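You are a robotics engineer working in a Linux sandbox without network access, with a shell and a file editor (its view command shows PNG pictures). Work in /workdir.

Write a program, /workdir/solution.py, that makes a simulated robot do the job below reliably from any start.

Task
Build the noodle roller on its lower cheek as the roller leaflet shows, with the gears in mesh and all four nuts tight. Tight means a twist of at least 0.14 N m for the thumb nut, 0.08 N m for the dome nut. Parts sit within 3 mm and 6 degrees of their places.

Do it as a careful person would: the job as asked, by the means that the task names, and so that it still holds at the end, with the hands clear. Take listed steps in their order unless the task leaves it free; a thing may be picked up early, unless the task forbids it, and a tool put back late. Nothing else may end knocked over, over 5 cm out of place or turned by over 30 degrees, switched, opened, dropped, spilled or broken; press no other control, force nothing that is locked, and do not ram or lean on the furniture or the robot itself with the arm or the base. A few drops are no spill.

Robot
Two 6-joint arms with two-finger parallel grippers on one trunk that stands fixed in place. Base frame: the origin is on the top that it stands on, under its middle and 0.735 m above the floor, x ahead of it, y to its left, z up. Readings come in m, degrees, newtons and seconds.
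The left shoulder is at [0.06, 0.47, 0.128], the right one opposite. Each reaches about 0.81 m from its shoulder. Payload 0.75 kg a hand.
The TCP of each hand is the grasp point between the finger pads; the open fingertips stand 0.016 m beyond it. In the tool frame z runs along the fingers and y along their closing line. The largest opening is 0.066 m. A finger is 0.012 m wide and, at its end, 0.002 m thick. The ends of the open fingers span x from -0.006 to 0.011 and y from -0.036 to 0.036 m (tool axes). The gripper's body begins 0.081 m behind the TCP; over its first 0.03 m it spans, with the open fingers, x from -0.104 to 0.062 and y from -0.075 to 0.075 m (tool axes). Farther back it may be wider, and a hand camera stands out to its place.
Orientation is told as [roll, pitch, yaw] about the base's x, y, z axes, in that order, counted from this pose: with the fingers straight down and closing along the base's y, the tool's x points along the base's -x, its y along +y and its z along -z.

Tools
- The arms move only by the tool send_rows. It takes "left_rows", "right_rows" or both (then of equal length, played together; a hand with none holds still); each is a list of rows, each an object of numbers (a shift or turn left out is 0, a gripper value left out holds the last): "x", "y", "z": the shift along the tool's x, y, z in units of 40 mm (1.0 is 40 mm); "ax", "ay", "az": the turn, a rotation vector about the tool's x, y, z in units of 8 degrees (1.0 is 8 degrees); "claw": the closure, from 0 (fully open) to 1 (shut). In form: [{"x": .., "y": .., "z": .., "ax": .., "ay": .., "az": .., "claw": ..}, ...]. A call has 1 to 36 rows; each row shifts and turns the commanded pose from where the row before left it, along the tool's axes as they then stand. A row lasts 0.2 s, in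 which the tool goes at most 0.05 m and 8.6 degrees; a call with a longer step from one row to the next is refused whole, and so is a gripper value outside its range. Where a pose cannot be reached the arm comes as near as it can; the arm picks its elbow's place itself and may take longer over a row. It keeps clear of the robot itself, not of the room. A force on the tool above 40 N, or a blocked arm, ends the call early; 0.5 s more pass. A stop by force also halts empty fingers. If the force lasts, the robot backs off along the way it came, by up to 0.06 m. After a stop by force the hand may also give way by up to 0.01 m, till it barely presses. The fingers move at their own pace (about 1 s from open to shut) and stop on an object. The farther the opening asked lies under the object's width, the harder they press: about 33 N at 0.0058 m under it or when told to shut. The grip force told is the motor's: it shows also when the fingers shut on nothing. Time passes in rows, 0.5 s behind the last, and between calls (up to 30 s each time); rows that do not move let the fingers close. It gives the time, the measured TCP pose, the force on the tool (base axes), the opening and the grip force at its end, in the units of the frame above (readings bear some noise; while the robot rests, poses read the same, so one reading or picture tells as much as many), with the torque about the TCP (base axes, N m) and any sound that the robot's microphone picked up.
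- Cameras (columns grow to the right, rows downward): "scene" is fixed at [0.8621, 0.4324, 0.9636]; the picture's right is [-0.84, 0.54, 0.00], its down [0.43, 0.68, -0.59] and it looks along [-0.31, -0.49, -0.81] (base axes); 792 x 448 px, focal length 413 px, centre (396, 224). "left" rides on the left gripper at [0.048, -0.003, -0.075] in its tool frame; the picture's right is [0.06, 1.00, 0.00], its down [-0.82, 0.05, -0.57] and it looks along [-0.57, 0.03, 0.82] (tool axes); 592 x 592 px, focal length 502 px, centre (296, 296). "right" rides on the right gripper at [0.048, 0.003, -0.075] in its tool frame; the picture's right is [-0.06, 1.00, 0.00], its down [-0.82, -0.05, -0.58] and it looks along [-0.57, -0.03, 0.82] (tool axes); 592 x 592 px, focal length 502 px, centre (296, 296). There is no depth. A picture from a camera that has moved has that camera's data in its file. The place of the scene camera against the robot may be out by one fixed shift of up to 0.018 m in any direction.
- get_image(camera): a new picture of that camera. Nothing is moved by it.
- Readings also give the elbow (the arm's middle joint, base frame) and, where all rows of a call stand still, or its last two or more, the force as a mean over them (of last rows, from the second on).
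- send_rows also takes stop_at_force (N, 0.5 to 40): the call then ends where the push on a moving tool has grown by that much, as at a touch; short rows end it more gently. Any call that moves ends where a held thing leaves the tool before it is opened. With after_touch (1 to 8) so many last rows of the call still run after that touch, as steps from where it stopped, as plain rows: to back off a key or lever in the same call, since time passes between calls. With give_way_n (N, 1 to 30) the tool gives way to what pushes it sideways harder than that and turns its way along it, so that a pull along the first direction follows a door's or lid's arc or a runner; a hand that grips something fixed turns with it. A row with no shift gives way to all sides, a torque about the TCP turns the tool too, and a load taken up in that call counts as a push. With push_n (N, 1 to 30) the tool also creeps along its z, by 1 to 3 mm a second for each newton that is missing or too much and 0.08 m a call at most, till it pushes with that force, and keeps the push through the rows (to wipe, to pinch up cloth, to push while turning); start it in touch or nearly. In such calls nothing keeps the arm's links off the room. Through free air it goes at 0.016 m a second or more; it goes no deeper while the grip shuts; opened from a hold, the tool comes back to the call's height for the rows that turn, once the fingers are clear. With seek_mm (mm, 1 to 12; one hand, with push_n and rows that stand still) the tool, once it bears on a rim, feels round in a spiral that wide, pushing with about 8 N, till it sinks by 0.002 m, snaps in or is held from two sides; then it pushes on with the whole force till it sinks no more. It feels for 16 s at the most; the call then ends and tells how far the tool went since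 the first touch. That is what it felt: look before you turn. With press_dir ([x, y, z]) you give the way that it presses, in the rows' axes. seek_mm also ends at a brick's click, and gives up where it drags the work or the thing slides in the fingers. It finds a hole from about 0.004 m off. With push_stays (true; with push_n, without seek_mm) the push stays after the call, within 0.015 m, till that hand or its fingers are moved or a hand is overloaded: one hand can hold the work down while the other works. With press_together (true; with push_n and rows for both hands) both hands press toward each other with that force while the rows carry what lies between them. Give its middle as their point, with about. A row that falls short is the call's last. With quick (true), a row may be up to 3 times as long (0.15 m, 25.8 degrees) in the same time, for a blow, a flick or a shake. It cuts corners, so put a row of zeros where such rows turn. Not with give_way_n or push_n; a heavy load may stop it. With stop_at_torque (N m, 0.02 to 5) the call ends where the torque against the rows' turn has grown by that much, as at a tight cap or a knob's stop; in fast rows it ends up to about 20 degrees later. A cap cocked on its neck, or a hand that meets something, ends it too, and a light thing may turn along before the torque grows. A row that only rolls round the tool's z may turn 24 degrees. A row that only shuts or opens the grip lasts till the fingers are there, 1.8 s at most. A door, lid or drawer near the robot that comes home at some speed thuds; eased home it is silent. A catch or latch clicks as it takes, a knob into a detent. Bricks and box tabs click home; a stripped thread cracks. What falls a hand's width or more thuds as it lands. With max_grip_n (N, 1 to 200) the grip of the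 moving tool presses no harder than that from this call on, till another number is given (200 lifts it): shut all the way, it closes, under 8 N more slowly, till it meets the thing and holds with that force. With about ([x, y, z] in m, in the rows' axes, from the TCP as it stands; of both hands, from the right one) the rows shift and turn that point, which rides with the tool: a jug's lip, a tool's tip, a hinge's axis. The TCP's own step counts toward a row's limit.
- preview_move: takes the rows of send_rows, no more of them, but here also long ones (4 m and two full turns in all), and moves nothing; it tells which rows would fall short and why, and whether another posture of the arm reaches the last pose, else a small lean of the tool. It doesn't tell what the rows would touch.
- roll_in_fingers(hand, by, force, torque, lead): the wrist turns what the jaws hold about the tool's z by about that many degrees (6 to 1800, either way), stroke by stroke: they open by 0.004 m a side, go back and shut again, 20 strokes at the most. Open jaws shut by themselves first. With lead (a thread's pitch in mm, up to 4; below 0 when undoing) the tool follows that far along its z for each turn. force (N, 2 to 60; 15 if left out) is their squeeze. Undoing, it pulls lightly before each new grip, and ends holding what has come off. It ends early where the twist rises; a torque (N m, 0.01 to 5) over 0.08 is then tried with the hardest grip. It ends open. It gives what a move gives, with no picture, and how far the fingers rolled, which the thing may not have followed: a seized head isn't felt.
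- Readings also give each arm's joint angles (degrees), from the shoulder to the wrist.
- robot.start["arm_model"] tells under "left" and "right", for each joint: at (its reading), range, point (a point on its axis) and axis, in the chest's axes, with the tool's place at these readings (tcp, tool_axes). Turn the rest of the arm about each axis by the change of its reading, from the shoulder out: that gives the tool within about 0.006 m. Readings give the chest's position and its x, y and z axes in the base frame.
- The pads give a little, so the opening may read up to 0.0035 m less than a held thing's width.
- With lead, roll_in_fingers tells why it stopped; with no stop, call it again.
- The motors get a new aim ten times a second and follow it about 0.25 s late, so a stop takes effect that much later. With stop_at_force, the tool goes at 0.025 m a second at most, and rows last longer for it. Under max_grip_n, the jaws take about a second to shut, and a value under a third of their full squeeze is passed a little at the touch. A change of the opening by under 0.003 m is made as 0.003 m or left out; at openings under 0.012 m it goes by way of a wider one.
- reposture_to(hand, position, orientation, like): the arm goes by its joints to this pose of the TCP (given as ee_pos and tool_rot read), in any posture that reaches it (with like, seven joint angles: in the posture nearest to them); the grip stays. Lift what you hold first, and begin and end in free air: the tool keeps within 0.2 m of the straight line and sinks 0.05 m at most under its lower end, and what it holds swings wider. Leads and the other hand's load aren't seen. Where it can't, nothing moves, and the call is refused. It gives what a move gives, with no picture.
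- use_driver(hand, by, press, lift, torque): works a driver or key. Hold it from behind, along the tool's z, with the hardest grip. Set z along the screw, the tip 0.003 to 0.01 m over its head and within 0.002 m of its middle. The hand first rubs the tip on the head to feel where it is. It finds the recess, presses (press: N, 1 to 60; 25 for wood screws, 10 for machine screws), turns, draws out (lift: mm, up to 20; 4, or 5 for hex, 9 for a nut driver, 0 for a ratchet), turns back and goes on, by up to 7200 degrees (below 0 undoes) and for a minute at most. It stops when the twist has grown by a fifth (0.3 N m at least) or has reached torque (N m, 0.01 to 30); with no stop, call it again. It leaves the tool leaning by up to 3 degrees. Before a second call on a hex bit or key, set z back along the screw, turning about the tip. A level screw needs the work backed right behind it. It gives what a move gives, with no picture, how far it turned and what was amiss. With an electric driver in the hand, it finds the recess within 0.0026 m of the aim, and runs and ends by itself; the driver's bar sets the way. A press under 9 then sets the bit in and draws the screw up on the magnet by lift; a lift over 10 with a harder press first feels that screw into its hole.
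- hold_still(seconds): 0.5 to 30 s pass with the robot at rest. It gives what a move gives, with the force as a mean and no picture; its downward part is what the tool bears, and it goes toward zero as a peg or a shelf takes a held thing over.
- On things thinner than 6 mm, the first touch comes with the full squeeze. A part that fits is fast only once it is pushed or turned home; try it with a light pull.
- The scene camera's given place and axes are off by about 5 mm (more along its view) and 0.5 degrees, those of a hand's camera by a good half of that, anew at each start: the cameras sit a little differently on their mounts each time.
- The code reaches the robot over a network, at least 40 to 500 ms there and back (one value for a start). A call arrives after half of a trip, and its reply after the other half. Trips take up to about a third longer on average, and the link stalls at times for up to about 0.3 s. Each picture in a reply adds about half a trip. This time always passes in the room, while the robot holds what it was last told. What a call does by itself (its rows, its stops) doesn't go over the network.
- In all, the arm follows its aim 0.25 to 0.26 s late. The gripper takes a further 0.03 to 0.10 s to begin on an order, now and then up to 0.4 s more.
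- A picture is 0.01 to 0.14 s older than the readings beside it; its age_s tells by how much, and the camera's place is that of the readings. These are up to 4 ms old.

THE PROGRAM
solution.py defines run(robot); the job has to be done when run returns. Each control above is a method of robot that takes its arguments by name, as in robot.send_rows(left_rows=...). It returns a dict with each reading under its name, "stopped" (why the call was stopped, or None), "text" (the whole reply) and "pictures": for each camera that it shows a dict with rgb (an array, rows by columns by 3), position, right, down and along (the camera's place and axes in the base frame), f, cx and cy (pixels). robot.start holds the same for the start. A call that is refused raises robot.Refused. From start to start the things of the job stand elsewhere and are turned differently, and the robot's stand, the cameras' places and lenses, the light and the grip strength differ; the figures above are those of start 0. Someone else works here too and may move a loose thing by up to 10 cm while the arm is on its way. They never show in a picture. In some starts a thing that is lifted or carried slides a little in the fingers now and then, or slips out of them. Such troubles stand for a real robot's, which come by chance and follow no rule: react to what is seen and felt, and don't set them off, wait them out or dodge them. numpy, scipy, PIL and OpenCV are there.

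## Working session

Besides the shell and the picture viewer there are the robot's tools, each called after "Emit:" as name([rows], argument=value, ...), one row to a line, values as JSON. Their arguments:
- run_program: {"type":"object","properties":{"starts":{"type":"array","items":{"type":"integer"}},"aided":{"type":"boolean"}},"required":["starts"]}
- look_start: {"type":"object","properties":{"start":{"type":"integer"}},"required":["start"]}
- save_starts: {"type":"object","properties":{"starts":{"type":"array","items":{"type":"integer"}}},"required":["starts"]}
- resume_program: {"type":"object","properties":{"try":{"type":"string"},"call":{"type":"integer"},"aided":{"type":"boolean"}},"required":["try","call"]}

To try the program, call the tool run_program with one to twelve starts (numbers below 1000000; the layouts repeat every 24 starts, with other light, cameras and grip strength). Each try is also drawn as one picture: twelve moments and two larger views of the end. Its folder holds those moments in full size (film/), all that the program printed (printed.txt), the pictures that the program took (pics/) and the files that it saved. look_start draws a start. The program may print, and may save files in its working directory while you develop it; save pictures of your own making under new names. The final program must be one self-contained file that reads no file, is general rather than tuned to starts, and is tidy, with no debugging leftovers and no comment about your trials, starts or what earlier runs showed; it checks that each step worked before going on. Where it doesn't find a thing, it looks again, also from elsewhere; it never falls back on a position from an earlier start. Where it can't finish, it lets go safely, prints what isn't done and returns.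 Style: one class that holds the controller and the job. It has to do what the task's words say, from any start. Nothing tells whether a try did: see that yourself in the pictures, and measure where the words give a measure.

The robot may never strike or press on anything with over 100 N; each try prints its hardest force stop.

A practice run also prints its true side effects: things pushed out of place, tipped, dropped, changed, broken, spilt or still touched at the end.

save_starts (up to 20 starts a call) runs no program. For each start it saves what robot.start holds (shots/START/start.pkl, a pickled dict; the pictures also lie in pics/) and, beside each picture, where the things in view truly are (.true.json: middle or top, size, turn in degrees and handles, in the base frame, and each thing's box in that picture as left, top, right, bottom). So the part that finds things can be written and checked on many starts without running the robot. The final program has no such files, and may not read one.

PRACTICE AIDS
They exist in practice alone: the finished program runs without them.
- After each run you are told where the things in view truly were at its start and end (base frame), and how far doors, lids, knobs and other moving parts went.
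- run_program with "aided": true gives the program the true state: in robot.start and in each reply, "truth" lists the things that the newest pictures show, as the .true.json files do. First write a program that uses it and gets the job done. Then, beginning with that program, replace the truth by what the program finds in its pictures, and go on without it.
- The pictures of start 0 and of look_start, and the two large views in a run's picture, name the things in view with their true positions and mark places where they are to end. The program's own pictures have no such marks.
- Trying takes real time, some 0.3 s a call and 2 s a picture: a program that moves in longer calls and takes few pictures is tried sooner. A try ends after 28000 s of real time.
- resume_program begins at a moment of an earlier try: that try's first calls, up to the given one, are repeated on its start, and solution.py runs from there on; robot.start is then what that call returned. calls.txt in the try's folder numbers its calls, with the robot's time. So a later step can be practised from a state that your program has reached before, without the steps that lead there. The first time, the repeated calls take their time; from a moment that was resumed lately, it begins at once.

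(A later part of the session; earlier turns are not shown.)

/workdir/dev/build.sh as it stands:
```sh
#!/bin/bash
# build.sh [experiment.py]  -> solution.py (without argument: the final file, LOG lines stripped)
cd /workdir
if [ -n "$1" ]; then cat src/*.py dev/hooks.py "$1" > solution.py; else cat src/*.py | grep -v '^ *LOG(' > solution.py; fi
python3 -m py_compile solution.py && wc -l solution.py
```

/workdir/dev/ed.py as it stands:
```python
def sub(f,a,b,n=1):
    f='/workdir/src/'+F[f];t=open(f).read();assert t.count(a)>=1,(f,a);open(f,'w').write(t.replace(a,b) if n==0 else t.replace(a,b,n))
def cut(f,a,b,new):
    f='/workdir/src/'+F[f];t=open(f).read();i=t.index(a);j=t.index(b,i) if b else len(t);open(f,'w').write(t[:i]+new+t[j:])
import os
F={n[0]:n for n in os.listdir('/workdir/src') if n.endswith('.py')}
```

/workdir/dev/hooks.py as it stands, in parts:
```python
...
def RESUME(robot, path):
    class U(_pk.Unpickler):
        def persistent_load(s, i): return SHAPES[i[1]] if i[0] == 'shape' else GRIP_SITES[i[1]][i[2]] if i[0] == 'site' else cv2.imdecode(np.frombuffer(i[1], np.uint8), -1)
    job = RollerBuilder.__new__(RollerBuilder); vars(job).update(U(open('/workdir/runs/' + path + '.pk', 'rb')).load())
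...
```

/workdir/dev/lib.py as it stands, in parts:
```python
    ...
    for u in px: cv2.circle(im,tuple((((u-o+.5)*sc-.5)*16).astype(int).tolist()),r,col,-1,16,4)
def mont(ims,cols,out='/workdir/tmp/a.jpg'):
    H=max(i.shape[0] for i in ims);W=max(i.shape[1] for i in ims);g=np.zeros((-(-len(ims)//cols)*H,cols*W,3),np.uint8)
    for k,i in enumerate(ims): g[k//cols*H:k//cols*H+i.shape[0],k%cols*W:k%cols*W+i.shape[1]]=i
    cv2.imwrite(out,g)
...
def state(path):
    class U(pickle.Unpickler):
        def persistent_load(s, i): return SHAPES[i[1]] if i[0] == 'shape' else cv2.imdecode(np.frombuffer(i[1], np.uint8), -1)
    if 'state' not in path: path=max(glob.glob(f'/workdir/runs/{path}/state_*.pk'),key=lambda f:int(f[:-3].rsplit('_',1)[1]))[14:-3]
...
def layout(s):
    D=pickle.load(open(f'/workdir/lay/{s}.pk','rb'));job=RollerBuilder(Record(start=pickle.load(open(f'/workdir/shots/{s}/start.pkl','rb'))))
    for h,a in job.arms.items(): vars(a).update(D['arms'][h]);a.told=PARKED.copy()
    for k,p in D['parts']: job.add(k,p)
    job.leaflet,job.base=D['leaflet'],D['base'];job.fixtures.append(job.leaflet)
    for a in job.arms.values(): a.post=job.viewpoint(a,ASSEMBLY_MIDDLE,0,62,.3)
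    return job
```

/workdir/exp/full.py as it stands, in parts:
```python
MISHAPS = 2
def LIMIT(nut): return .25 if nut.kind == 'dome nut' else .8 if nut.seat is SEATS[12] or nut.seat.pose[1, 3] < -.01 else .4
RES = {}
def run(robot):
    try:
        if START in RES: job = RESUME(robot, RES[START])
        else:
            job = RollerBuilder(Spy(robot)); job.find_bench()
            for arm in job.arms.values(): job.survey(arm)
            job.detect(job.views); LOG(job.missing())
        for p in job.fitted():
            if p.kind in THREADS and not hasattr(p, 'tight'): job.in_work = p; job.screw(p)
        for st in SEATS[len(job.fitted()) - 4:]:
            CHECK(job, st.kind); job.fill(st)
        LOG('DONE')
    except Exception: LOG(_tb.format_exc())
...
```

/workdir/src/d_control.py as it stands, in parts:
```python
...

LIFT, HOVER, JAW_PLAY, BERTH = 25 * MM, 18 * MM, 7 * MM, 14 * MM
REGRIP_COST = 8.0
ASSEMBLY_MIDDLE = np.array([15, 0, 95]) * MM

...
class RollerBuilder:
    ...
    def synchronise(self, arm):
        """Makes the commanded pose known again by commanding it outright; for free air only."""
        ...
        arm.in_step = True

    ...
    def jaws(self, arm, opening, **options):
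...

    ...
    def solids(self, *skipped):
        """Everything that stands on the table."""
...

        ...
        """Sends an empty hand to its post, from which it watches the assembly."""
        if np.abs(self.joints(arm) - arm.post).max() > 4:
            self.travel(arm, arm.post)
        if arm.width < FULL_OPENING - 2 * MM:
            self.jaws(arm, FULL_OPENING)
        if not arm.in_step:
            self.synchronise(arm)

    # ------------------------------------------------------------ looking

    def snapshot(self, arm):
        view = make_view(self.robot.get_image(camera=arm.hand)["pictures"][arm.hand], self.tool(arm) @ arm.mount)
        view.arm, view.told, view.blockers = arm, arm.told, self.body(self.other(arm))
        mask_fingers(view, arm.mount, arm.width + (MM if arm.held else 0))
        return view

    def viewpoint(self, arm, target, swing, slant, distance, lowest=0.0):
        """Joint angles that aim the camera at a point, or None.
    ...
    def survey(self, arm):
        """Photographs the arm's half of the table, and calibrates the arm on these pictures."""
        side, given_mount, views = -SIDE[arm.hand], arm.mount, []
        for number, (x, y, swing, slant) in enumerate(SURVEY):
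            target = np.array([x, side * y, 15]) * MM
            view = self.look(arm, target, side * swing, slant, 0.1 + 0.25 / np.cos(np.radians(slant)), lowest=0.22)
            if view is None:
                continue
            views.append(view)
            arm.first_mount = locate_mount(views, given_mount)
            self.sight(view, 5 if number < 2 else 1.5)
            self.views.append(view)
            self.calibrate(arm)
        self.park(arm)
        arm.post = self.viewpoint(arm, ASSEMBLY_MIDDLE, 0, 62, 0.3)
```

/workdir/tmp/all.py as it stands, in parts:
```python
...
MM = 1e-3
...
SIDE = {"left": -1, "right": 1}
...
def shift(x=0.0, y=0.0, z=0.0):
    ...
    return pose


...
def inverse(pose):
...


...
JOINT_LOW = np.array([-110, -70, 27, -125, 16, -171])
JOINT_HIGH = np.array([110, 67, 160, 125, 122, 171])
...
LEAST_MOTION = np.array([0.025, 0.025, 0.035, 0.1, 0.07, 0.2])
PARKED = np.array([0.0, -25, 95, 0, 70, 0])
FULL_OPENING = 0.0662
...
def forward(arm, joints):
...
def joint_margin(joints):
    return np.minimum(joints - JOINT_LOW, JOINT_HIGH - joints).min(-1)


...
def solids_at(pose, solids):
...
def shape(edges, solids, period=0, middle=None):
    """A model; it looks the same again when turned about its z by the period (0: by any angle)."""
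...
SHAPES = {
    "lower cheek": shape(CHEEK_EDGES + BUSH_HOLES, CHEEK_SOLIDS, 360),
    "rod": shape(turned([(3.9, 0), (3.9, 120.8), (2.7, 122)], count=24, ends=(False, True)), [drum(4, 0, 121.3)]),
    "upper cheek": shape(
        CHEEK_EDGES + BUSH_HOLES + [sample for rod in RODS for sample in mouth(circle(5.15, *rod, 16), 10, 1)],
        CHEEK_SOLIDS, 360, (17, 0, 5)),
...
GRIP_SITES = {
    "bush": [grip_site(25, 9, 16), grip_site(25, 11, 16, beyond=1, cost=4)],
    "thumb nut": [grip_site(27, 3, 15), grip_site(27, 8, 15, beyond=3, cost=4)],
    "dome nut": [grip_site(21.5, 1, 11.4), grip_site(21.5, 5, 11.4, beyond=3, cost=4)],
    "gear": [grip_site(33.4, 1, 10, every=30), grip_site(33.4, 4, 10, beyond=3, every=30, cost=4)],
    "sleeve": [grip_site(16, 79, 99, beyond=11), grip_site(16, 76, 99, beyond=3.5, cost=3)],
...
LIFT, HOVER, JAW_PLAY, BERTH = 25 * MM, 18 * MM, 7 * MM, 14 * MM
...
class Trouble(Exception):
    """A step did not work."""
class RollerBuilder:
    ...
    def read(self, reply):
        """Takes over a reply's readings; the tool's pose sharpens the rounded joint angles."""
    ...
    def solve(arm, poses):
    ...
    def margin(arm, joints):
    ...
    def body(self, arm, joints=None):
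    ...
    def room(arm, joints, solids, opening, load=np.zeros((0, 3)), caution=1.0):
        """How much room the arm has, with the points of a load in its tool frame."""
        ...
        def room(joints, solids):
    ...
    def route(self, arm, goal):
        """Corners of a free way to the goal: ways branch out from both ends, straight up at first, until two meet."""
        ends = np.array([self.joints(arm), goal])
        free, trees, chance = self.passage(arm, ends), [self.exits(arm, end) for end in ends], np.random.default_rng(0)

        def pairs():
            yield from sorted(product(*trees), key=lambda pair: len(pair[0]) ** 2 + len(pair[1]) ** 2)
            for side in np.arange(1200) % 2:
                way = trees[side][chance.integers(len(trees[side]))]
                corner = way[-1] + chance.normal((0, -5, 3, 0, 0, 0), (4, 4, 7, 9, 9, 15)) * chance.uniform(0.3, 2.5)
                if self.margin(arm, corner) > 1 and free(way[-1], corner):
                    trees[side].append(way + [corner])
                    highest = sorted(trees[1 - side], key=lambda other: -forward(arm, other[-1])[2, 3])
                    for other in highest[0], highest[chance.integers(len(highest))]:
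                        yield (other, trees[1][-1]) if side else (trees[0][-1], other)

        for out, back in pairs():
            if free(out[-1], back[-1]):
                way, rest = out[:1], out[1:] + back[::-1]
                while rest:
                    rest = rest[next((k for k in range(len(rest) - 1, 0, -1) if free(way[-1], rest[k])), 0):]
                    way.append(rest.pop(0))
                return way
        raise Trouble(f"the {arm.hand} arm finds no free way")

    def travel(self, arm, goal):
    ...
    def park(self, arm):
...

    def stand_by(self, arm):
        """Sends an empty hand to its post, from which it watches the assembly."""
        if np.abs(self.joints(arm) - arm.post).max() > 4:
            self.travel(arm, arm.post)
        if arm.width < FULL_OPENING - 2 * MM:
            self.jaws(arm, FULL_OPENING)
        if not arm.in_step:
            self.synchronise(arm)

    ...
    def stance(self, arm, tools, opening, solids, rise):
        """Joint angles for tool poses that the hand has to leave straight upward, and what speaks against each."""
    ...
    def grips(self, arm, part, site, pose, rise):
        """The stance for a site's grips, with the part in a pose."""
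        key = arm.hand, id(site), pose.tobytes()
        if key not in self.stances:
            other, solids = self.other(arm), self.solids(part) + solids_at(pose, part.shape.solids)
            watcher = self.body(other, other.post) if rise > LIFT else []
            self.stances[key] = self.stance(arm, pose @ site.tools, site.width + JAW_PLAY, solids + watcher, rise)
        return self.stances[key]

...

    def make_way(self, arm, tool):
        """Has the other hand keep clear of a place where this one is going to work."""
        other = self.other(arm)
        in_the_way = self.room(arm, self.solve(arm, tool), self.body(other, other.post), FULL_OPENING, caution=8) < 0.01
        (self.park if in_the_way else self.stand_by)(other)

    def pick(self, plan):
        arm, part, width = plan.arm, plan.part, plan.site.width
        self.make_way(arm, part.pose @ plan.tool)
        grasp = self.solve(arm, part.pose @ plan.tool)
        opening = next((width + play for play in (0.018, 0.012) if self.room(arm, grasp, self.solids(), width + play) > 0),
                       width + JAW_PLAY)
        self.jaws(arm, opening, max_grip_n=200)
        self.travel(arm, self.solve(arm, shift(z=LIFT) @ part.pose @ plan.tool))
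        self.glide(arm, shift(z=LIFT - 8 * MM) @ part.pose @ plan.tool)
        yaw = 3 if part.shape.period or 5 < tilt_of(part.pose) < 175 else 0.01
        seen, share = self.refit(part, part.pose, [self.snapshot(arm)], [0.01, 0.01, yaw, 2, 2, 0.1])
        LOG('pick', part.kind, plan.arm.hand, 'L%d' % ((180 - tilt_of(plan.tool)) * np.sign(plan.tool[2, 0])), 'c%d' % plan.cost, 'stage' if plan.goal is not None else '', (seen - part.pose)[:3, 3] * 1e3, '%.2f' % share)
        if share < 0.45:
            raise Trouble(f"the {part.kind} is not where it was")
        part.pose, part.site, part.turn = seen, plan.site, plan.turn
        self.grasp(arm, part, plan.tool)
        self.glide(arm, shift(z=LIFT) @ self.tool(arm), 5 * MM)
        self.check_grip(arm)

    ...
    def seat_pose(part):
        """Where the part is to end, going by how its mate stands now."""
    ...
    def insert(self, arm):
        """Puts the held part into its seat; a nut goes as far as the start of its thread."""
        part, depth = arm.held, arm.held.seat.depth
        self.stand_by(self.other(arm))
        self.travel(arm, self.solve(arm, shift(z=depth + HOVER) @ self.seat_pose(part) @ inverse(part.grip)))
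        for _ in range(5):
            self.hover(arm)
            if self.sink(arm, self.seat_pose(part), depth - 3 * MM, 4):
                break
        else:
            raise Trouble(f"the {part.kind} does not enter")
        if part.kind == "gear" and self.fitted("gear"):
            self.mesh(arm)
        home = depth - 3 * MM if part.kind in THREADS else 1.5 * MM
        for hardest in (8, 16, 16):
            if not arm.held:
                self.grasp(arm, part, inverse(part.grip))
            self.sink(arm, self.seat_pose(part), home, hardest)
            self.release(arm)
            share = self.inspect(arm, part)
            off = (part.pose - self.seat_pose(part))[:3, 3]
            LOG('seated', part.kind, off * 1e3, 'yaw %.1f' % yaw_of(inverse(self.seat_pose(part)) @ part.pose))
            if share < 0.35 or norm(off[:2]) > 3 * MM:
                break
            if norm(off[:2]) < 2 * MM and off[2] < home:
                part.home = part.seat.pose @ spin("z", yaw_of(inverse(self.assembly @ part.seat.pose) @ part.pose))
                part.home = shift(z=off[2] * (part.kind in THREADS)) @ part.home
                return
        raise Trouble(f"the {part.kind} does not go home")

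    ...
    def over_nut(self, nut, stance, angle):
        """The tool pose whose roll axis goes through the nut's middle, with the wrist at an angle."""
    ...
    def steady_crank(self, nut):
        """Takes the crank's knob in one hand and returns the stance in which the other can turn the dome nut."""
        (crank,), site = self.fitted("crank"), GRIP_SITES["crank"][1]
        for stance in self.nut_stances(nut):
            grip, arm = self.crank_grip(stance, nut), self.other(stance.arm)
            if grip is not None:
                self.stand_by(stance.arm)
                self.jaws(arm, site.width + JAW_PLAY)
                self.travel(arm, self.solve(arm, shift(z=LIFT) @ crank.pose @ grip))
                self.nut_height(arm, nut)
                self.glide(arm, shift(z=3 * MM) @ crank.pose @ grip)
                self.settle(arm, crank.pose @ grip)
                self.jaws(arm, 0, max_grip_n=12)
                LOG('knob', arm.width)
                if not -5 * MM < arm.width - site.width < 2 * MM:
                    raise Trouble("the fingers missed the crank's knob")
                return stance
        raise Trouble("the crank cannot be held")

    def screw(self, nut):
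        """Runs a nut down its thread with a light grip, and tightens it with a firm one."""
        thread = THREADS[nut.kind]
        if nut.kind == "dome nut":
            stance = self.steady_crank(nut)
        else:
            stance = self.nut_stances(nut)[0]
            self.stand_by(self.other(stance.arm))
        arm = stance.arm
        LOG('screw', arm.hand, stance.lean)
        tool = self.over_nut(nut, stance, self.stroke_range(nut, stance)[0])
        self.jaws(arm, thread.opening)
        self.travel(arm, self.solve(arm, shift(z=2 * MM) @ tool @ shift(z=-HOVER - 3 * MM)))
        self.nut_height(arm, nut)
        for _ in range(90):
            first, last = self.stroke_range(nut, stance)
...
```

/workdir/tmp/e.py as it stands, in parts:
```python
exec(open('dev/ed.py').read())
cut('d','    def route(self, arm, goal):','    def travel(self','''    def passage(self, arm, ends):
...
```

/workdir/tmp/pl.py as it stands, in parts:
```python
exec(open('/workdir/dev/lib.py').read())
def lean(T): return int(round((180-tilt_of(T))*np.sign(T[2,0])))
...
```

```bash
cd /workdir && python3 - <<'E'
exec(open('dev/ed.py').read())
sub('g','''        self.stand_by(self.other(arm))
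        self.travel(arm, self.solve(arm, shift(z=depth + HOVER) @ self.seat_pose(part) @ inverse(part.grip)))
''','''        self.travel(arm, self.solve(arm, shift(z=depth + HOVER) @ self.seat_pose(part) @ inverse(part.grip)))
        self.stand_by(self.other(arm))
''')
sub('g','''        """Has the other hand keep clear of a place where this one is going to work."""
        other = self.other(arm)
        in_the_way = self.room(arm, self.solve(arm, tool), self.body(other, other.post), FULL_OPENING, caution=8) < 0.01
''','''        """Has the other hand keep clear of this one, and of the place where this one is going to work."""
        other = self.other(arm)
        in_the_way = any(self.room(arm, joints, self.body(other, other.post), FULL_OPENING, caution=8) < 0.01
                         for joints in (self.joints(arm), self.solve(arm, tool)))
''')
sub('d','''        ends = np.array([self.joints(arm), goal])
''','''        if self.margin(arm, goal) < -8 or self.room(arm, goal, self.body(self.other(arm)), arm.width) < 0:
            raise Trouble(f"the {arm.hand} arm cannot go there")
        ends = np.array([self.joints(arm), goal])
''')
t=open('dev/lib.py').read()
t=t.replace("return SHAPES[i[1]] if i[0] == 'shape' else cv2","return SHAPES[i[1]] if i[0] == 'shape' else GRIP_SITES[i[1]][i[2]] if i[0] == 'site' else cv2")
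open('dev/lib.py','w').write(t)
E
export OMP_NUM_THREADS=1; (timeout 570 python3 tmp/smoke.py 4 20 22 5 7 > tmp/o1 2>&1 & timeout 570 python3 tmp/smoke.py 14 9 11 15 12 > tmp/o2 2>&1; wait); cat tmp/o1 tmp/o2
```

```text
4 [np.True_, np.True_] calls 453 sim 1113s cpu 40s
20 [np.True_, np.True_] calls 405 sim 1056s cpu 39s
22 [np.True_, np.True_] calls 429 sim 1080s cpu 42s
end right [ 55.95  19.13  99.54 -46.69  90.82 -52.59] [ -36.8  -242.94  129.43] [ 0.4  -0.7  -0.59] exits 8 margin 29.93269904289916 room 15.0 15.0
     [ 55.95  18.25  98.76 -46.72  91.96 -53.79] 28.8 15.0 15.0 True
     [ 55.95  17.42  97.91 -46.77  93.1  -55.01] 27.7 15.0 15.0 True
     [ 55.95  16.64  97.   -46.85  94.26 -56.24] 26.5 15.0 15.0 True
     [ 55.95  15.92  96.03 -46.95  95.42 -57.49] 25.3 15.0 15.0 True
     [ 55.95  15.24  95.   -47.09  96.59 -58.75] 24.2 15.0 15.0 True
end right [  69.25   34.49   49.78  -47.66   68.63 -114.62] [ -5.89  62.96 254.31] [ 0.8   0.14 -0.59] exits 1 margin 22.295747925290875 room 15.0 -9.551999755985499
     [  69.25   34.86   47.22  -47.05   70.12 -116.35] 19.7 15.0 -14.3 False
     [  69.25   35.38   44.38  -46.46   71.71 -118.14] 16.9 15.0 -20.7 False
     [  69.25   36.09   41.17  -45.9    73.44 -120.02] 13.7 15.0 -19.4 False
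     [  69.25   37.06   37.48  -45.36   75.34 -122.05] 10.0 15.0 -19.9 False
     [  69.25   38.41   33.06  -44.83   77.52 -124.29] 5.6 15.0 -20.0 False
5 ('sleeve', "Trouble('the right arm cannot go there')", ['<module>:41', 'fill:1947', 'insert:1771', 'travel:1224', 'route:31', 'route:1199']) calls 94 sim 212s cpu 13s
end right [ 58.16   2.67 126.42 -67.11  65.12 -58.18] [ -41.15 -307.67  126.79] [ 0.73 -0.42 -0.54] exits 8 margin 33.40662148991673 room 15.0 15.0
     [ 58.16   1.4  125.64 -66.25  65.93 -60.24] 34.2 15.0 15.0 True
     [ 58.16   0.19 124.8  -65.43  66.76 -62.28] 35.0 15.0 15.0 True
     [ 58.16  -0.95 123.9  -64.66  67.63 -64.29] 35.9 15.0 15.0 True
     [ 58.16  -2.02 122.94 -63.92  68.51 -66.26] 36.9 15.0 15.0 True
     [ 58.16  -3.02 121.91 -63.22  69.41 -68.2 ] 37.9 15.0 15.0 True
end right [  71.31   34.36   51.57  -46.1    57.42 -121.02] [ -5.84  61.87 253.29] [ 0.79  0.29 -0.54] exits 1 margin 24.570362604902144 room 15.0 -0.08264553397873287
     [  71.31   34.63   49.19  -45.16   58.9  -122.8 ] 22.2 15.0 -5.2 False
     [  71.31   35.02   46.58  -44.25   60.48 -124.61] 19.6 15.0 -9.3 False
     [  71.31   35.58   43.66  -43.36   62.18 -126.47] 16.7 15.0 -14.6 False
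     [  71.31   36.35   40.36  -42.48   64.04 -128.4 ] 13.4 15.0 -10.5 False
     [  71.31   37.38   36.53  -41.61   66.11 -130.46] 9.5 15.0 -9.1 False
7 ('sleeve', "Trouble('the right arm cannot go there')", ['<module>:41', 'fill:1947', 'insert:1771', 'travel:1224', 'route:31', 'route:1199']) calls 107 sim 211s cpu 17s
   margin -33.24302368568388 gear ['fill', 'pick', 'travel'] [-131.28  -20.89   34.85 -158.24  121.64  152.23]
14 [np.True_, np.True_] calls 419 sim 1095s cpu 49s
end right [ 52.65   9.55 112.35 -57.49  65.35 -67.64] [ -40.61 -186.36  129.2 ] [ 0.67 -0.38 -0.64] exits 8 margin 47.65153028803691 room 15.0 15.0
     [ 52.65   8.57 111.51 -56.8   66.34 -69.32] 48.5 15.0 15.0 True
     [ 52.65   7.64 110.6  -56.15  67.35 -70.98] 49.4 15.0 15.0 True
     [ 52.65   6.77 109.64 -55.53  68.38 -72.62] 50.4 15.0 15.0 True
     [ 52.65   5.96 108.62 -54.95  69.42 -74.24] 51.4 15.0 15.0 True
     [ 52.65   5.2  107.53 -54.4   70.49 -75.84] 50.4 15.0 15.0 True
end right [  63.13   35.04   47.32  -46.09   74.98 -113.24] [ -6.65  64.   254.29] [ 0.78 -0.   -0.63] exits 1 margin 20.060923657110905 room 15.0 -15.527329219526663
     [  63.13   35.54   44.5   -45.67   76.58 -114.95] 17.2 15.0 -18.6 False
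     [  63.13   36.23   41.34  -45.28   78.32 -116.76] 14.1 15.0 -17.8 False
     [  63.13   37.17   37.69  -44.92   80.23 -118.71] 10.4 15.0 -17.5 False
     [  63.13   38.48   33.35  -44.59   82.39 -120.88] 6.1 15.0 -14.8 False
     [  63.13   40.42   27.75  -44.31   85.   -123.45] 0.5 15.0 -9.1 False
9 ('sleeve', "Trouble('the right arm cannot go there')", ['<module>:41', 'fill:1947', 'insert:1771', 'travel:1224', 'route:31', 'route:1199']) calls 98 sim 218s cpu 18s
end right [ 56.67  11.05 106.61 -40.06  86.18 -53.02] [ -37.16 -244.48  130.06] [ 0.36 -0.61 -0.71] exits 8 margin 35.816046478251266 room 15.0 15.0
     [ 56.67  10.21 105.68 -40.    87.55 -54.16] 34.5 15.0 15.0 True
     [ 56.67   9.41 104.68 -39.96  88.92 -55.31] 33.1 15.0 15.0 True
     [ 56.67   8.67 103.63 -39.96  90.29 -56.46] 31.7 15.0 15.0 True
     [ 56.67   7.99 102.51 -39.98  91.67 -57.62] 30.3 15.0 15.0 True
     [ 56.67   7.36 101.33 -40.02  93.06 -58.78] 28.9 15.0 15.0 True
end right [  70.34   33.18   47.12  -38.76   76.34 -119.21] [ -6.21  62.9  255.35] [ 0.7   0.12 -0.71] exits 1 margin 20.1246243168625 room 15.0 -15.023720409922099
     [  70.34   33.81   44.09  -38.43   78.22 -120.75] 17.1 15.0 -16.9 False
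     [  70.34   34.65   40.67  -38.12   80.25 -122.38] 13.7 15.0 -16.6 False
     [  70.34   35.78   36.68  -37.85   82.5  -124.16] 9.7 15.0 -17.1 False
     [  70.34   37.35   31.83  -37.64   85.1  -126.18] 4.8 15.0 -18.2 False
     [  70.34   39.8    25.23  -37.49   88.38 -128.71] -1.8 15.0 -16.0 False
11 ('sleeve', "Trouble('the right arm cannot go there')", ['<module>:41', 'fill:1947', 'insert:1771', 'travel:1224', 'route:31', 'route:1199']) calls 104 sim 196s cpu 19s
end right [ 53.34   8.23 113.79 -50.99  77.77 -58.1 ] [ -39.73 -245.4   130.08] [ 0.5  -0.59 -0.63] exits 8 margin 44.22982773734205 room 15.0 15.0
     [ 53.34   7.24 112.93 -50.7   78.94 -59.56] 43.1 15.0 15.0 True
     [ 53.34   6.31 112.02 -50.43  80.11 -61.01] 41.9 15.0 15.0 True
     [ 53.34   5.43 111.04 -50.2   81.3  -62.46] 40.7 15.0 15.0 True
     [ 53.34   4.61 110.   -49.99  82.49 -63.9 ] 39.5 15.0 15.0 True
     [ 53.34   3.85 108.9  -49.82  83.69 -65.33] 38.3 15.0 15.0 True
end right [  68.92   32.75   50.88  -47.29   76.43 -110.  ] [ -6.38  64.   255.  ] [ 0.78 -0.   -0.63] exits 1 margin 23.860296143189025 room 15.0 -11.048551523790483
     [  68.92   33.15   48.28  -46.92   77.94 -111.66] 21.3 15.0 -14.4 False
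     [  68.92   33.69   45.41  -46.58   79.54 -113.4 ] 18.4 15.0 -18.0 False
     [  68.92   34.42   42.18  -46.28   81.26 -115.23] 15.2 15.0 -16.6 False
     [  68.92   35.4    38.47  -46.01   83.14 -117.21] 11.5 15.0 -13.4 False
     [  68.92   36.75   34.07  -45.78   85.27 -119.42] 7.0 15.0 -8.0 False
15 ('sleeve', "Trouble('the right arm cannot go there')", ['<module>:41', 'fill:1947', 'insert:1771', 'travel:1224', 'route:31', 'route:1199']) calls 98 sim 201s cpu 17s
end right [ 42.85  11.35 109.22 -55.79  69.44 -66.21] [ -38.05 -304.18  131.14] [ 0.5  -0.59 -0.63] exits 8 margin 50.72597063935939 room 15.0 15.0
     [ 42.85  10.42 108.37 -55.25  70.45 -67.78] 51.6 15.0 15.0 True
     [ 42.85   9.53 107.46 -54.74  71.48 -69.33] 50.5 15.0 15.0 True
     [ 42.85   8.71 106.49 -54.27  72.52 -70.87] 49.5 15.0 15.0 True
     [ 42.85   7.93 105.45 -53.82  73.58 -72.4 ] 48.4 15.0 15.0 True
     [ 42.85   7.21 104.36 -53.41  74.66 -73.91] 47.3 15.0 15.0 True
end right [  63.64   39.27   39.42  -39.07   67.63 -127.32] [ -6.03  62.94 255.22] [ 0.77  0.13 -0.63] exits 1 margin 12.420268641112422 room 15.0 -14.069245597695511
     [  63.64   40.19   35.79  -38.41   69.74 -129.14] 8.8 15.0 -17.1 False
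     [  63.64   41.51   31.38  -37.75   72.17 -131.15] 4.4 15.0 -20.5 False
     [  63.64   43.58   25.51  -37.07   75.2  -133.56] -1.5 14.7 -21.2 False
     [  63.64   49.81   11.23  -36.09   81.66 -138.45] -15.8 -14.7 -21.8 False
     [  63.64   48.99   11.23  -36.02   82.32 -138.94] -15.8 -10.8 -16.4 False
12 ('sleeve', "Trouble('the right arm cannot go there')", ['<module>:41', 'fill:1947', 'insert:1771', 'travel:1224', 'route:31', 'route:1199']) calls 86 sim 197s cpu 20s
```

```bash
cd /workdir && python3 - <<'E'
exec(open('dev/ed.py').read())
sub('g','''        self.travel(arm, self.solve(arm, shift(z=depth + HOVER) @ self.seat_pose(part) @ inverse(part.grip)))
        self.stand_by(self.other(arm))
''','''        self.stand_by(self.other(arm))
        self.travel(arm, self.solve(arm, shift(z=depth + HOVER) @ self.seat_pose(part) @ inverse(part.grip)))
''')
cut('g','        """Has the other hand keep clear of this one','    def pick','''        """Has the other hand keep clear of a place where this one is going to work."""
        (self.park if self.near_post(arm, self.solve(arm, tool)) else self.stand_by)(self.other(arm))

''')
sub('d','''    def stand_by(self, arm):
        """Sends an empty hand to its post, from which it watches the assembly."""
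        if np.abs(self.joints(arm) - arm.post).max() > 4:
''','''    def near_post(self, arm, joints):
        """Whether an arm at these angles would crowd the other one at its post."""
        other = self.other(arm)
        return self.room(arm, joints, self.body(other, other.post), FULL_OPENING, caution=8) < 0.01

    def stand_by(self, arm):
        """Sends an empty hand to its post, from which it watches the assembly."""
        if np.abs(self.joints(arm) - arm.post).max() > 4:
            if self.near_post(self.other(arm), self.joints(self.other(arm))):
                self.park(self.other(arm))
''')
sub('a','''    return np.minimum(joints - JOINT_LOW, JOINT_HIGH - joints).min(-1)''','''    """How far the joints are from their limits, and the wrist from passing over the shoulder."""
    return np.minimum(np.minimum(joints - JOINT_LOW, JOINT_HIGH - joints).min(-1), 3 * (joints @ (0, 1, 0.5, 0, 0, 0) - 5))''')
sub('a','PARKED = np.array([0.0,','PARKED = np.array([-15.0,')
t=open('tmp/smoke.py').read()
t=t.replace("                for h in job.solve(arm,shift(z=np.arange(1,6)","                for h in job.solve(arm,shift(z=np.arange(1,2)")
open('tmp/smoke.py','w').write(t)
import cv2,numpy as np
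ims=[cv2.resize(cv2.imread(f'shots/{s}/pics/000_scene.png'),None,fx=.5,fy=.5,interpolation=cv2.INTER_AREA) for s in (0,2,4,5,7,9,12,14,20)]
cv2.imwrite('tmp/a.jpg',np.vstack([np.hstack(ims[i:i+3]) for i in (0,3,6)]))
E
export OMP_NUM_THREADS=1; (timeout 570 python3 tmp/smoke.py 4 20 22 5 7 0 2 6 10 > tmp/o1 2>&1 & timeout 570 python3 tmp/smoke.py 14 9 11 15 12 13 1 3 > tmp/o2 2>&1; wait); cat tmp/o1 tmp/o2
```

```text
4 [np.True_, np.True_] calls 453 sim 1148s cpu 43s
20 [np.True_, np.True_] calls 454 sim 1123s cpu 40s
22 [np.True_, np.True_] calls 420 sim 1105s cpu 41s
end right [ 56.09  18.92 100.63 -46.99  90.5  -52.21] [ -38.8  -245.55  127.15] [ 0.4  -0.7  -0.59] exits 8 margin 30.256857128379593 room 15.0 15.0
     [ 56.09  18.02  99.87 -47.02  91.63 -53.42] 29.1 15.0 15.0 True
end right [  69.29   34.41   50.03  -47.72   68.55 -114.46] [ -6.27  62.89 253.73] [ 0.8   0.14 -0.59] exits 1 margin 22.541858380436608 room 15.0 -2.2047476198945315
     [  69.29   34.77   47.49  -47.11   70.02 -116.18] 20.0 15.0 -10.8 False
5 ('sleeve', "Trouble('the right arm cannot go there')", ['<module>:41', 'fill:1952', 'insert:1777', 'travel:1225', 'route:31', 'route:1200']) calls 94 sim 202s cpu 12s
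7 [np.True_, np.True_] calls 418 sim 1066s cpu 39s
end right [ 37.7   13.62 105.79 -50.86  78.59 -61.06] [ -37.87 -303.54  129.98] [ 0.39 -0.67 -0.64] exits 8 margin 41.72151775845245 room 15.0 15.0
     [ 37.7   12.72 104.94 -50.6   79.69 -62.43] 40.6 15.0 15.0 True
end right [  58.65   36.37   44.58  -40.73   67.25 -123.98] [ -6.43  62.87 254.57] [ 0.77  0.13 -0.63] exits 1 margin 17.58399572966001 room 15.0 -14.121673969301485
     [  58.65   37.     41.52  -40.1    69.1  -125.68] 14.5 15.0 -17.1 False
0 ('sleeve', "Trouble('the right arm cannot go there')", ['<module>:41', 'fill:1952', 'insert:1777', 'travel:1225', 'route:31', 'route:1200']) calls 89 sim 190s cpu 14s
end right [ 52.63  28.09  85.25 -53.37  84.26 -65.01] [ -39.86 -185.96  127.36] [ 0.53 -0.62 -0.58] exits 8 margin 37.7419736580747 room 15.0 15.0
     [ 52.63  27.34  84.45 -53.26  85.18 -66.26] 36.8 15.0 15.0 True
end right [  58.62   34.4    49.67  -36.45   54.14 -133.07] [ -6.06  61.8  253.88] [ 0.76  0.28 -0.59] exits 1 margin 22.66537341810696 room 15.0 -1.2113660536087583
     [  58.62   34.78   47.08  -35.55   55.92 -134.65] 20.1 15.0 -3.6 False
2 ('sleeve', "Trouble('the right arm cannot go there')", ['<module>:41', 'fill:1952', 'insert:1777', 'travel:1225', 'route:31', 'route:1200']) calls 95 sim 214s cpu 14s
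end right [ 47.43  10.7  112.8  -53.13  80.24 -55.85] [ -38.87 -305.55  129.03] [ 0.4  -0.7  -0.59] exits 8 margin 40.99940940486957 room 15.0 15.0
     [ 47.43   9.68 112.02 -52.89  81.33 -57.32] 39.9 15.0 15.0 True
end right [  68.31   29.5    58.23  -47.12   62.99 -115.16] [ -6.35  62.88 254.35] [ 0.8   0.14 -0.59] exits 4 margin 30.911592431865152 room 15.0 -7.517496038457562
     [  68.31   29.65   56.07  -46.4    64.37 -116.8 ] 28.8 15.0 -5.6 True
6 ('sleeve', "Trouble('the right arm cannot go there')", ['<module>:41', 'fill:1952', 'insert:1777', 'travel:1225', 'route:31', 'route:1200']) calls 101 sim 213s cpu 15s
end right [ 52.74   1.7  119.25 -44.87  78.1  -57.97] [ -38.63 -243.9   131.46] [ 0.46 -0.55 -0.7 ] exits 8 margin 40.47084437571212 room 15.0 15.0
     [ 52.74   0.72 118.27 -44.6   79.49 -59.38] 41.4 15.0 15.0 True
end right [  67.97   28.71   54.64  -42.23   80.69 -109.26] [ -6.54  64.   255.62] [ 0.71 -0.   -0.71] exits 1 margin 27.640306037923978 room 15.0 -22.37016133033984
     [  67.97   29.09   52.09  -42.01   82.31 -110.74] 25.1 15.0 -27.2 False
10 ('sleeve', "Trouble('the right arm cannot go there')", ['<module>:41', 'fill:1952', 'insert:1777', 'travel:1225', 'route:31', 'route:1200']) calls 96 sim 185s cpu 18s
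14 [np.True_, np.True_] calls 431 sim 1120s cpu 55s
end right [ 52.7    9.16 113.1  -58.    64.82 -67.74] [ -41.46 -187.32  128.8 ] [ 0.68 -0.38 -0.63] exits 8 margin 46.89909322967293 room 15.0 15.0
     [ 52.7    8.17 112.26 -57.29  65.8  -69.44] 47.7 15.0 15.0 True
end right [  63.15   35.01   47.4   -46.11   74.95 -113.19] [ -6.81  64.   254.13] [ 0.78 -0.   -0.63] exits 2 margin 20.142559076826224 room 15.0 -16.533964500890974
     [  63.15   35.51   44.59  -45.69   76.56 -114.9 ] 17.3 15.0 -15.9 False
9 ('sleeve', "Trouble('the right arm cannot go there')", ['<module>:41', 'fill:1952', 'insert:1777', 'travel:1225', 'route:31', 'route:1200']) calls 91 sim 206s cpu 17s
end right [ 56.64  11.53 106.05 -39.79  86.99 -53.21] [ -37.62 -244.3   130.01] [ 0.35 -0.62 -0.7 ] exits 8 margin 35.01441290044001 room 15.0 15.0
     [ 56.64  10.69 105.12 -39.74  88.35 -54.34] 33.7 15.0 15.0 True
end right [  70.34   33.2    47.05  -38.76   76.39 -119.25] [ -6.21  62.91 255.59] [ 0.7   0.12 -0.71] exits 2 margin 20.05470386442613 room 15.0 -17.850289611841355
     [  70.34   33.83   44.02  -38.42   78.27 -120.79] 17.0 15.0 -16.5 True
11 ('sleeve', "Trouble('the right arm cannot go there')", ['<module>:41', 'fill:1952', 'insert:1777', 'travel:1225', 'route:31', 'route:1200']) calls 99 sim 192s cpu 18s
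end right [ 53.3    8.58 113.37 -51.    77.96 -58.29] [ -38.53 -244.53  130.02] [ 0.5  -0.59 -0.63] exits 8 margin 44.04337313597344 room 15.0 15.0
     [ 53.3    7.59 112.52 -50.71  79.12 -59.75] 42.9 15.0 15.0 True
end right [  68.91   32.76   50.87  -47.29   76.43 -110.01] [ -6.28  64.   254.96] [ 0.78 -0.   -0.63] exits 1 margin 23.850138042934304 room 15.0 -13.39124698304239
     [  68.91   33.16   48.27  -46.92   77.93 -111.67] 21.3 15.0 -13.9 True
15 ('sleeve', "Trouble('the right arm cannot go there')", ['<module>:41', 'fill:1952', 'insert:1777', 'travel:1225', 'route:31', 'route:1200']) calls 95 sim 194s cpu 18s
end right [ 42.77  11.52 109.3  -55.26  69.49 -66.4 ] [ -39.48 -304.77  128.51] [ 0.49 -0.59 -0.64] exits 8 margin 50.6449411849227 room 15.0 15.0
     [ 42.77  10.57 108.46 -54.73  70.51 -67.96] 51.5 15.0 15.0 True
end right [  63.66   39.17   39.68  -39.13   67.51 -127.19] [ -6.26  62.9  254.76] [ 0.77  0.13 -0.63] exits 1 margin 12.682369950229322 room 15.0 -10.159976437452006
     [  63.66   40.08   36.09  -38.46   69.6  -129.  ] 9.1 15.0 -18.0 False
12 ('sleeve', "Trouble('the right arm cannot go there')", ['<module>:41', 'fill:1952', 'insert:1777', 'travel:1225', 'route:31', 'route:1200']) calls 91 sim 201s cpu 20s
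end right [ 56.47   8.64 112.05 -44.99  83.24 -54.86] [ -38.71 -245.07  129.44] [ 0.47 -0.58 -0.66] exits 8 margin 37.15759088539248 room 15.0 15.0
     [ 56.47   7.69 111.17 -44.86  84.53 -56.16] 35.9 15.0 15.0 True
end right [  68.11   31.45   51.55  -42.5    73.87 -115.54] [ -6.24  62.9  255.31] [ 0.73  0.13 -0.67] exits 1 margin 24.54786112627712 room 15.0 -12.45484163837317
     [  68.11   31.87   48.9   -42.09   75.52 -117.09] 21.9 15.0 -18.0 False
13 ('sleeve', "Trouble('the right arm cannot go there')", ['<module>:41', 'fill:1952', 'insert:1777', 'travel:1225', 'route:31', 'route:1200']) calls 104 sim 209s cpu 27s
end right [ 55.77  33.9   80.19 -58.31  92.1  -60.42] [ -38.72 -183.87  129.23] [ 0.57 -0.68 -0.46] exits 8 margin 27.499210161449483 room 15.0 15.0
     [ 55.77  33.1   79.53 -58.36  92.86 -61.66] 26.7 15.0 15.0 True
end right [  60.7    35.3    53.74  -51.61   48.51 -118.4 ] [ -6.3   61.71 253.36] [ 0.84  0.3  -0.45] exits 1 margin 26.646504676817962 room 15.0 -2.2281852706210783
     [  60.7    35.4    51.66  -50.28   49.76 -120.44] 24.6 15.0 -8.1 False
1 ('sleeve', "Trouble('the right arm cannot go there')", ['<module>:41', 'fill:1952', 'insert:1777', 'travel:1225', 'route:31', 'route:1200']) calls 94 sim 210s cpu 19s
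end right [ 54.82  11.9  110.69 -52.69  80.68 -55.91] [ -39.6  -245.41  128.15] [ 0.52 -0.61 -0.59] exits 8 margin 41.32231724690294 room 15.0 15.0
     [ 54.82  10.9  109.91 -52.47  81.76 -57.34] 40.2 15.0 15.0 True
end right [  67.62   29.56   57.96  -48.06   65.16 -113.27] [ -6.68  62.82 253.66] [ 0.8   0.14 -0.59] exits 1 margin 30.96435463732049 room 15.0 -10.43293955989768
     [  67.62   29.72   55.79  -47.39   66.52 -114.91] 28.8 15.0 -13.7 False
3 ('sleeve', "Trouble('the right arm cannot go there')", ['<module>:41', 'fill:1952', 'insert:1777', 'travel:1225', 'route:31', 'route:1200']) calls 89 sim 200s cpu 21s
```

View /workdir/tmp/a.jpg

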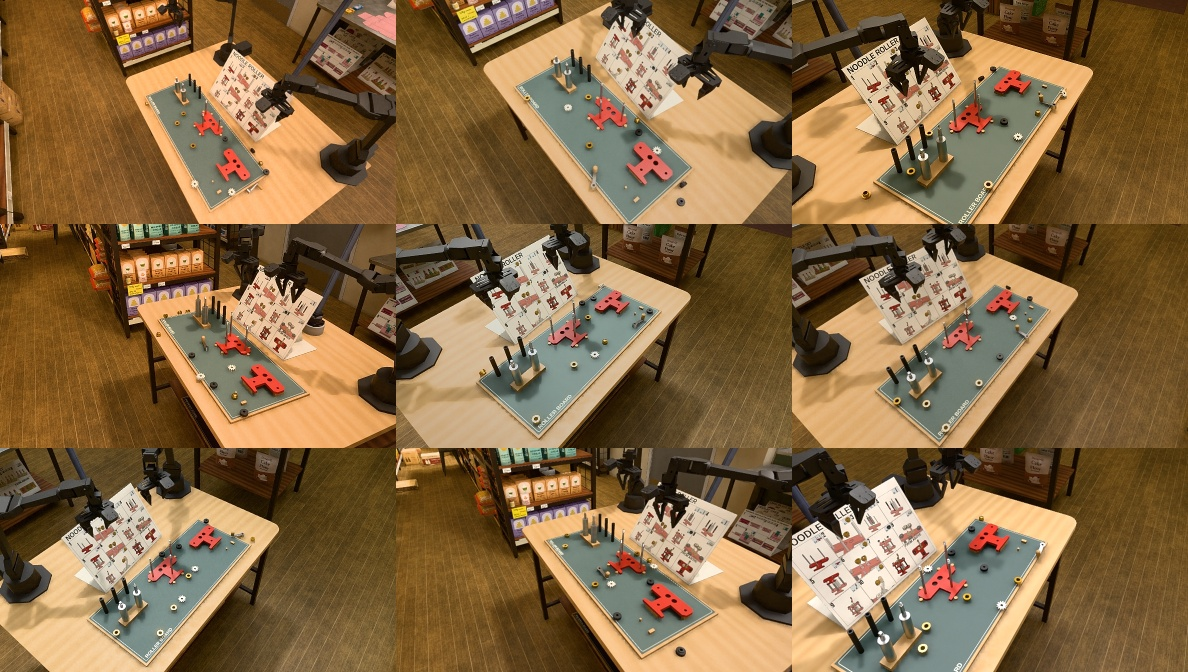

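```bash
cd /workdir && python3 - <<'E'
exec(open('dev/ed.py').read())
sub('f','''            watcher = self.body(other, other.post) if rise > LIFT else []
            self.stances[key] = self.stance(arm, pose @ site.tools, site.width + JAW_PLAY, solids + watcher, rise)
''','''            for drop in np.linspace(0, rise, 2 + int(rise / 0.05)) if rise > LIFT else []:
                solids += solids_at(shift(z=-drop), self.body(other, other.post))
            self.stances[key] = self.stance(arm, pose @ site.tools, site.width + JAW_PLAY, solids, rise)
''')
t=open('tmp/smoke.py').read()
t=t.replace("    job.route=route","    if 'V' in os.environ: job.route=route")
open('tmp/smoke.py','w').write(t)
E
export OMP_NUM_THREADS=1; (timeout 570 python3 tmp/smoke.py 5 7 0 2 6 10 > tmp/o1 2>&1 & timeout 570 python3 tmp/smoke.py 9 11 15 12 13 1 > tmp/o2 2>&1; wait); cat tmp/o1 tmp/o2
```

```text
5 [np.True_, np.True_] calls 455 sim 1146s cpu 45s
7 [np.True_, np.True_] calls 383 sim 1037s cpu 40s
0 [np.True_, np.True_] calls 478 sim 1314s cpu 54s
2 ('sleeve', "Trouble('the right arm cannot go there')", ['<module>:41', 'fill:1953', 'insert:1778', 'travel:1225', 'route:1200']) calls 104 sim 230s cpu 18s
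6 [np.True_, np.True_] calls 483 sim 1201s cpu 72s
10 [np.True_, np.True_] calls 402 sim 1015s cpu 52s
9 [np.True_, np.True_] calls 456 sim 1139s cpu 36s
11 [np.True_, np.True_] calls 427 sim 1093s cpu 52s
15 [np.True_, np.True_] calls 447 sim 1113s cpu 64s
   margin -3.3871561927598535 thumb nut ['fill', 'screw', 'glide'] [ 42.65  45.94  23.61   2.83 103.19  -8.  ]
12 [np.True_, np.True_] calls 499 sim 1246s cpu 51s
13 [np.True_, np.True_] calls 418 sim 1044s cpu 49s
1 [np.True_, np.True_] calls 469 sim 1342s cpu 53s
```

```bash
cd /workdir && export OMP_NUM_THREADS=1; V=1 timeout 570 python3 tmp/smoke.py 2
```

```text
end right [ 52.56  28.47  83.71 -52.85  85.07 -66.  ] [ -38.28 -183.54  130.65] [ 0.52 -0.62 -0.59] exits 8 margin 36.92861961130748 room 15.0 15.0
     [ 52.56  27.75  82.87 -52.75  86.01 -67.24] 36.0 15.0 15.0 True
end right [  58.63   34.36   49.81  -36.5    54.06 -132.99] [ -6.17  61.76 253.49] [ 0.76  0.28 -0.59] exits 1 margin 22.809197284804483 room 15.0 -1.2080701166707446
     [  58.63   34.73   47.24  -35.59   55.84 -134.57] 20.2 15.0 -4.6 False
2 ('sleeve', "Trouble('the right arm cannot go there')", ['<module>:41', 'fill:1953', 'insert:1778', 'travel:1225', 'route:31', 'route:1200']) calls 97 sim 222s cpu 16s
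```

```bash
cd /workdir && python3 - <<'E'
exec(open('dev/ed.py').read())
cut('f','''            other, solids = self.other(arm), self.solids(part) + solids_at(pose''','            self.stances[key] = self.stance','''            solids = self.solids(part) + solids_at(pose, part.shape.solids)
''')
cut('d','    def near_post','    # ------------------------------------------------------------ looking','''    def make_way(self, arm, *tools):
        """Sends the other hand to watch the assembly from a post that is clear of these poses of this hand."""
        def clear(joints, post):
            return self.room(arm, joints, self.body(other, post), FULL_OPENING, caution=5) > 0.01

        other, work = self.other(arm), self.solve(arm, np.array(tools))
        post = next((post for post in other.posts if all(clear(joints, post) for joints in work)), PARKED)
        if np.abs(self.joints(other) - post).max() > 4:
            if not clear(self.joints(arm), post):
                self.park(arm)
            self.travel(other, post)
        if other.width < FULL_OPENING - 2 * MM:
            self.jaws(other, FULL_OPENING)
        if not other.in_step:
            self.synchronise(other)

''')
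sub('d','''        arm.post = self.viewpoint(arm, ASSEMBLY_MIDDLE, 0, 62, 0.3)''','''        posts = [self.viewpoint(arm, ASSEMBLY_MIDDLE, side * swing, 62, distance) for swing, distance in POSTS]
        arm.posts = [post for post in posts if post is not None]''')
sub('d','''

LIFT, HOVER''','''POSTS = [(0, 0.3), (-30, 0.3), (0, 0.36), (-30, 0.38)]
LIFT, HOVER''')
cut('g','    def make_way','    def pick','')
sub('g','''        self.stand_by(self.other(arm))
        self.travel(arm, self.solve(arm, shift(z=depth + HOVER) @ self.seat_pose(part) @ inverse(part.grip)))
''','''        way = shift(z=np.linspace(depth + HOVER, 0, 4)) @ self.seat_pose(part) @ inverse(part.grip)
        self.make_way(arm, *way)
        self.travel(arm, self.solve(arm, way[0]))
''')
sub('h','self.stand_by(stance.arm)','self.make_way(arm, crank.pose @ grip)')
sub('h','self.stand_by(self.other(stance.arm))','self.make_way(stance.arm, *(self.over_nut(nut, stance, angle) for angle in (-135, -45, 45, 135)))')
t=open('dev/lib.py').read()
t=t.replace("a.post=job.viewpoint(a,ASSEMBLY_MIDDLE,0,62,.3)","a.posts=[job.viewpoint(a,ASSEMBLY_MIDDLE,-SIDE[a.hand]*w,62,d) for w,d in POSTS]")
open('dev/lib.py','w').write(t)
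E
grep -n "stand_by\|\.post\b" src/*.py; sed -n 5,14p src/d_control.py
export OMP_NUM_THREADS=1; python3 - <<'E'
exec(open('/workdir/dev/lib.py').read())
for s in (2,10):
  j=layout(s)
  for a in j.arms.values():
    for p in a.posts: c=a.base@forward(a,p)@a.mount;print(s,a.hand,p,c[:3,3]*1e3)
E
(timeout 570 python3 tmp/smoke.py 2 5 0 6 4 > tmp/o1 2>&1 & timeout 570 python3 tmp/smoke.py 12 14 20 8 21 > tmp/o2 2>&1; wait); cat tmp/o1 tmp/o2
```

```text
SURVEY = [(30, 50, 15, 0), (-10, -20, 35, 10), (-50, 190, 15, 0), (-70, 370, 15, 0), (70, 390, 15, 0), (220, 370, 10, 10),
          (220, 200, 10, 15), (210, 30, 10, 20), (40, 30, 0, 35), (220, 120, -25, 35), (210, 330, 25, 30),
          (40, 400, 30, 25), (-70, 340, -20, 25), (-30, 150, -30, 30)]
POSTS = [(0, 0.3), (-30, 0.3), (0, 0.36), (-30, 0.38)]
LIFT, HOVER, JAW_PLAY, BERTH = 25 * MM, 18 * MM, 7 * MM, 14 * MM
REGRIP_COST = 8.0
ASSEMBLY_MIDDLE = np.array([15, 0, 95]) * MM


class Trouble(Exception):
2 left [ 49.74   0.77 102.78  -1.59  41.47   2.69] [-164.95  200.69  226.69]
2 left [ 27.88  12.58  87.21  30.55  59.85 -60.86] [-40.49 263.78 226.69]
2 left [ 50.4  -10.15 109.86  -2.01  45.33   3.46] [-200.94  240.83  253.03]
2 left [ 19.67   3.29  92.85  31.94  67.18 -66.51] [-55.29 334.12 261.81]
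2 right [ 40.27  -0.74  99.77   7.5   51.74 -14.94] [-157.48 -191.09  249.07]
2 right [ 27.2    7.47  89.43  23.36  62.89 -51.92] [ -81.72 -238.55  249.07]
2 right [ 38.61 -10.84 104.92   8.    56.86 -16.13] [-191.98 -229.3   279.88]
2 right [ 19.51  -2.05  93.43  24.82  71.06 -57.08] [-107.52 -302.17  290.15]
10 left [56.59  2.22 95.91  3.26 52.02 -6.47] [-121.2   218.96  248.31]
10 left [ 35.72  13.12  86.27  32.18  63.26 -66.36] [  6.53 270.11 225.27]
10 left [ 56.06  -7.99 101.74   3.4   56.41  -6.8 ] [-148.44  262.76  278.98]
10 left [ 26.97   5.07  90.5   33.24  71.16 -72.03] [  4.27 342.14 260.01]
10 right [ 50.41 -25.33 128.69  -1.85  41.68   3.13] [-164.55 -201.57  225.89]
10 right [ 22.47  -9.36 109.51  27.25  64.58 -64.34] [ -37.55 -252.09  248.91]
10 right [ 51.2  -32.35 122.67  -1.7   59.72   3.4 ] [-190.87 -230.45  279.7 ]
10 right [  5.12 -17.89 115.85  34.85  73.85 -80.67] [ -54.3  -334.83  260.8 ]
2 [np.True_, np.True_] calls 469 sim 1287s cpu 53s
5 [np.True_, np.True_] calls 438 sim 1113s cpu 41s
0 [np.True_, np.True_] calls 498 sim 1317s cpu 52s
6 [np.True_, np.True_] calls 446 sim 1179s cpu 68s
4 [np.True_, np.True_] calls 408 sim 1096s cpu 36s
12 [np.True_, np.True_] calls 465 sim 1221s cpu 56s
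14 [np.True_, np.True_] calls 429 sim 1127s cpu 52s
20 [np.True_, np.True_] calls 442 sim 1104s cpu 44s
8 [np.True_, np.True_] calls 462 sim 1196s cpu 43s
21 [np.True_, np.True_] calls 441 sim 1137s cpu 61s
```

```bash
cd /workdir
dev/build.sh exp/full.py
```

```text
2066 solution.py
```

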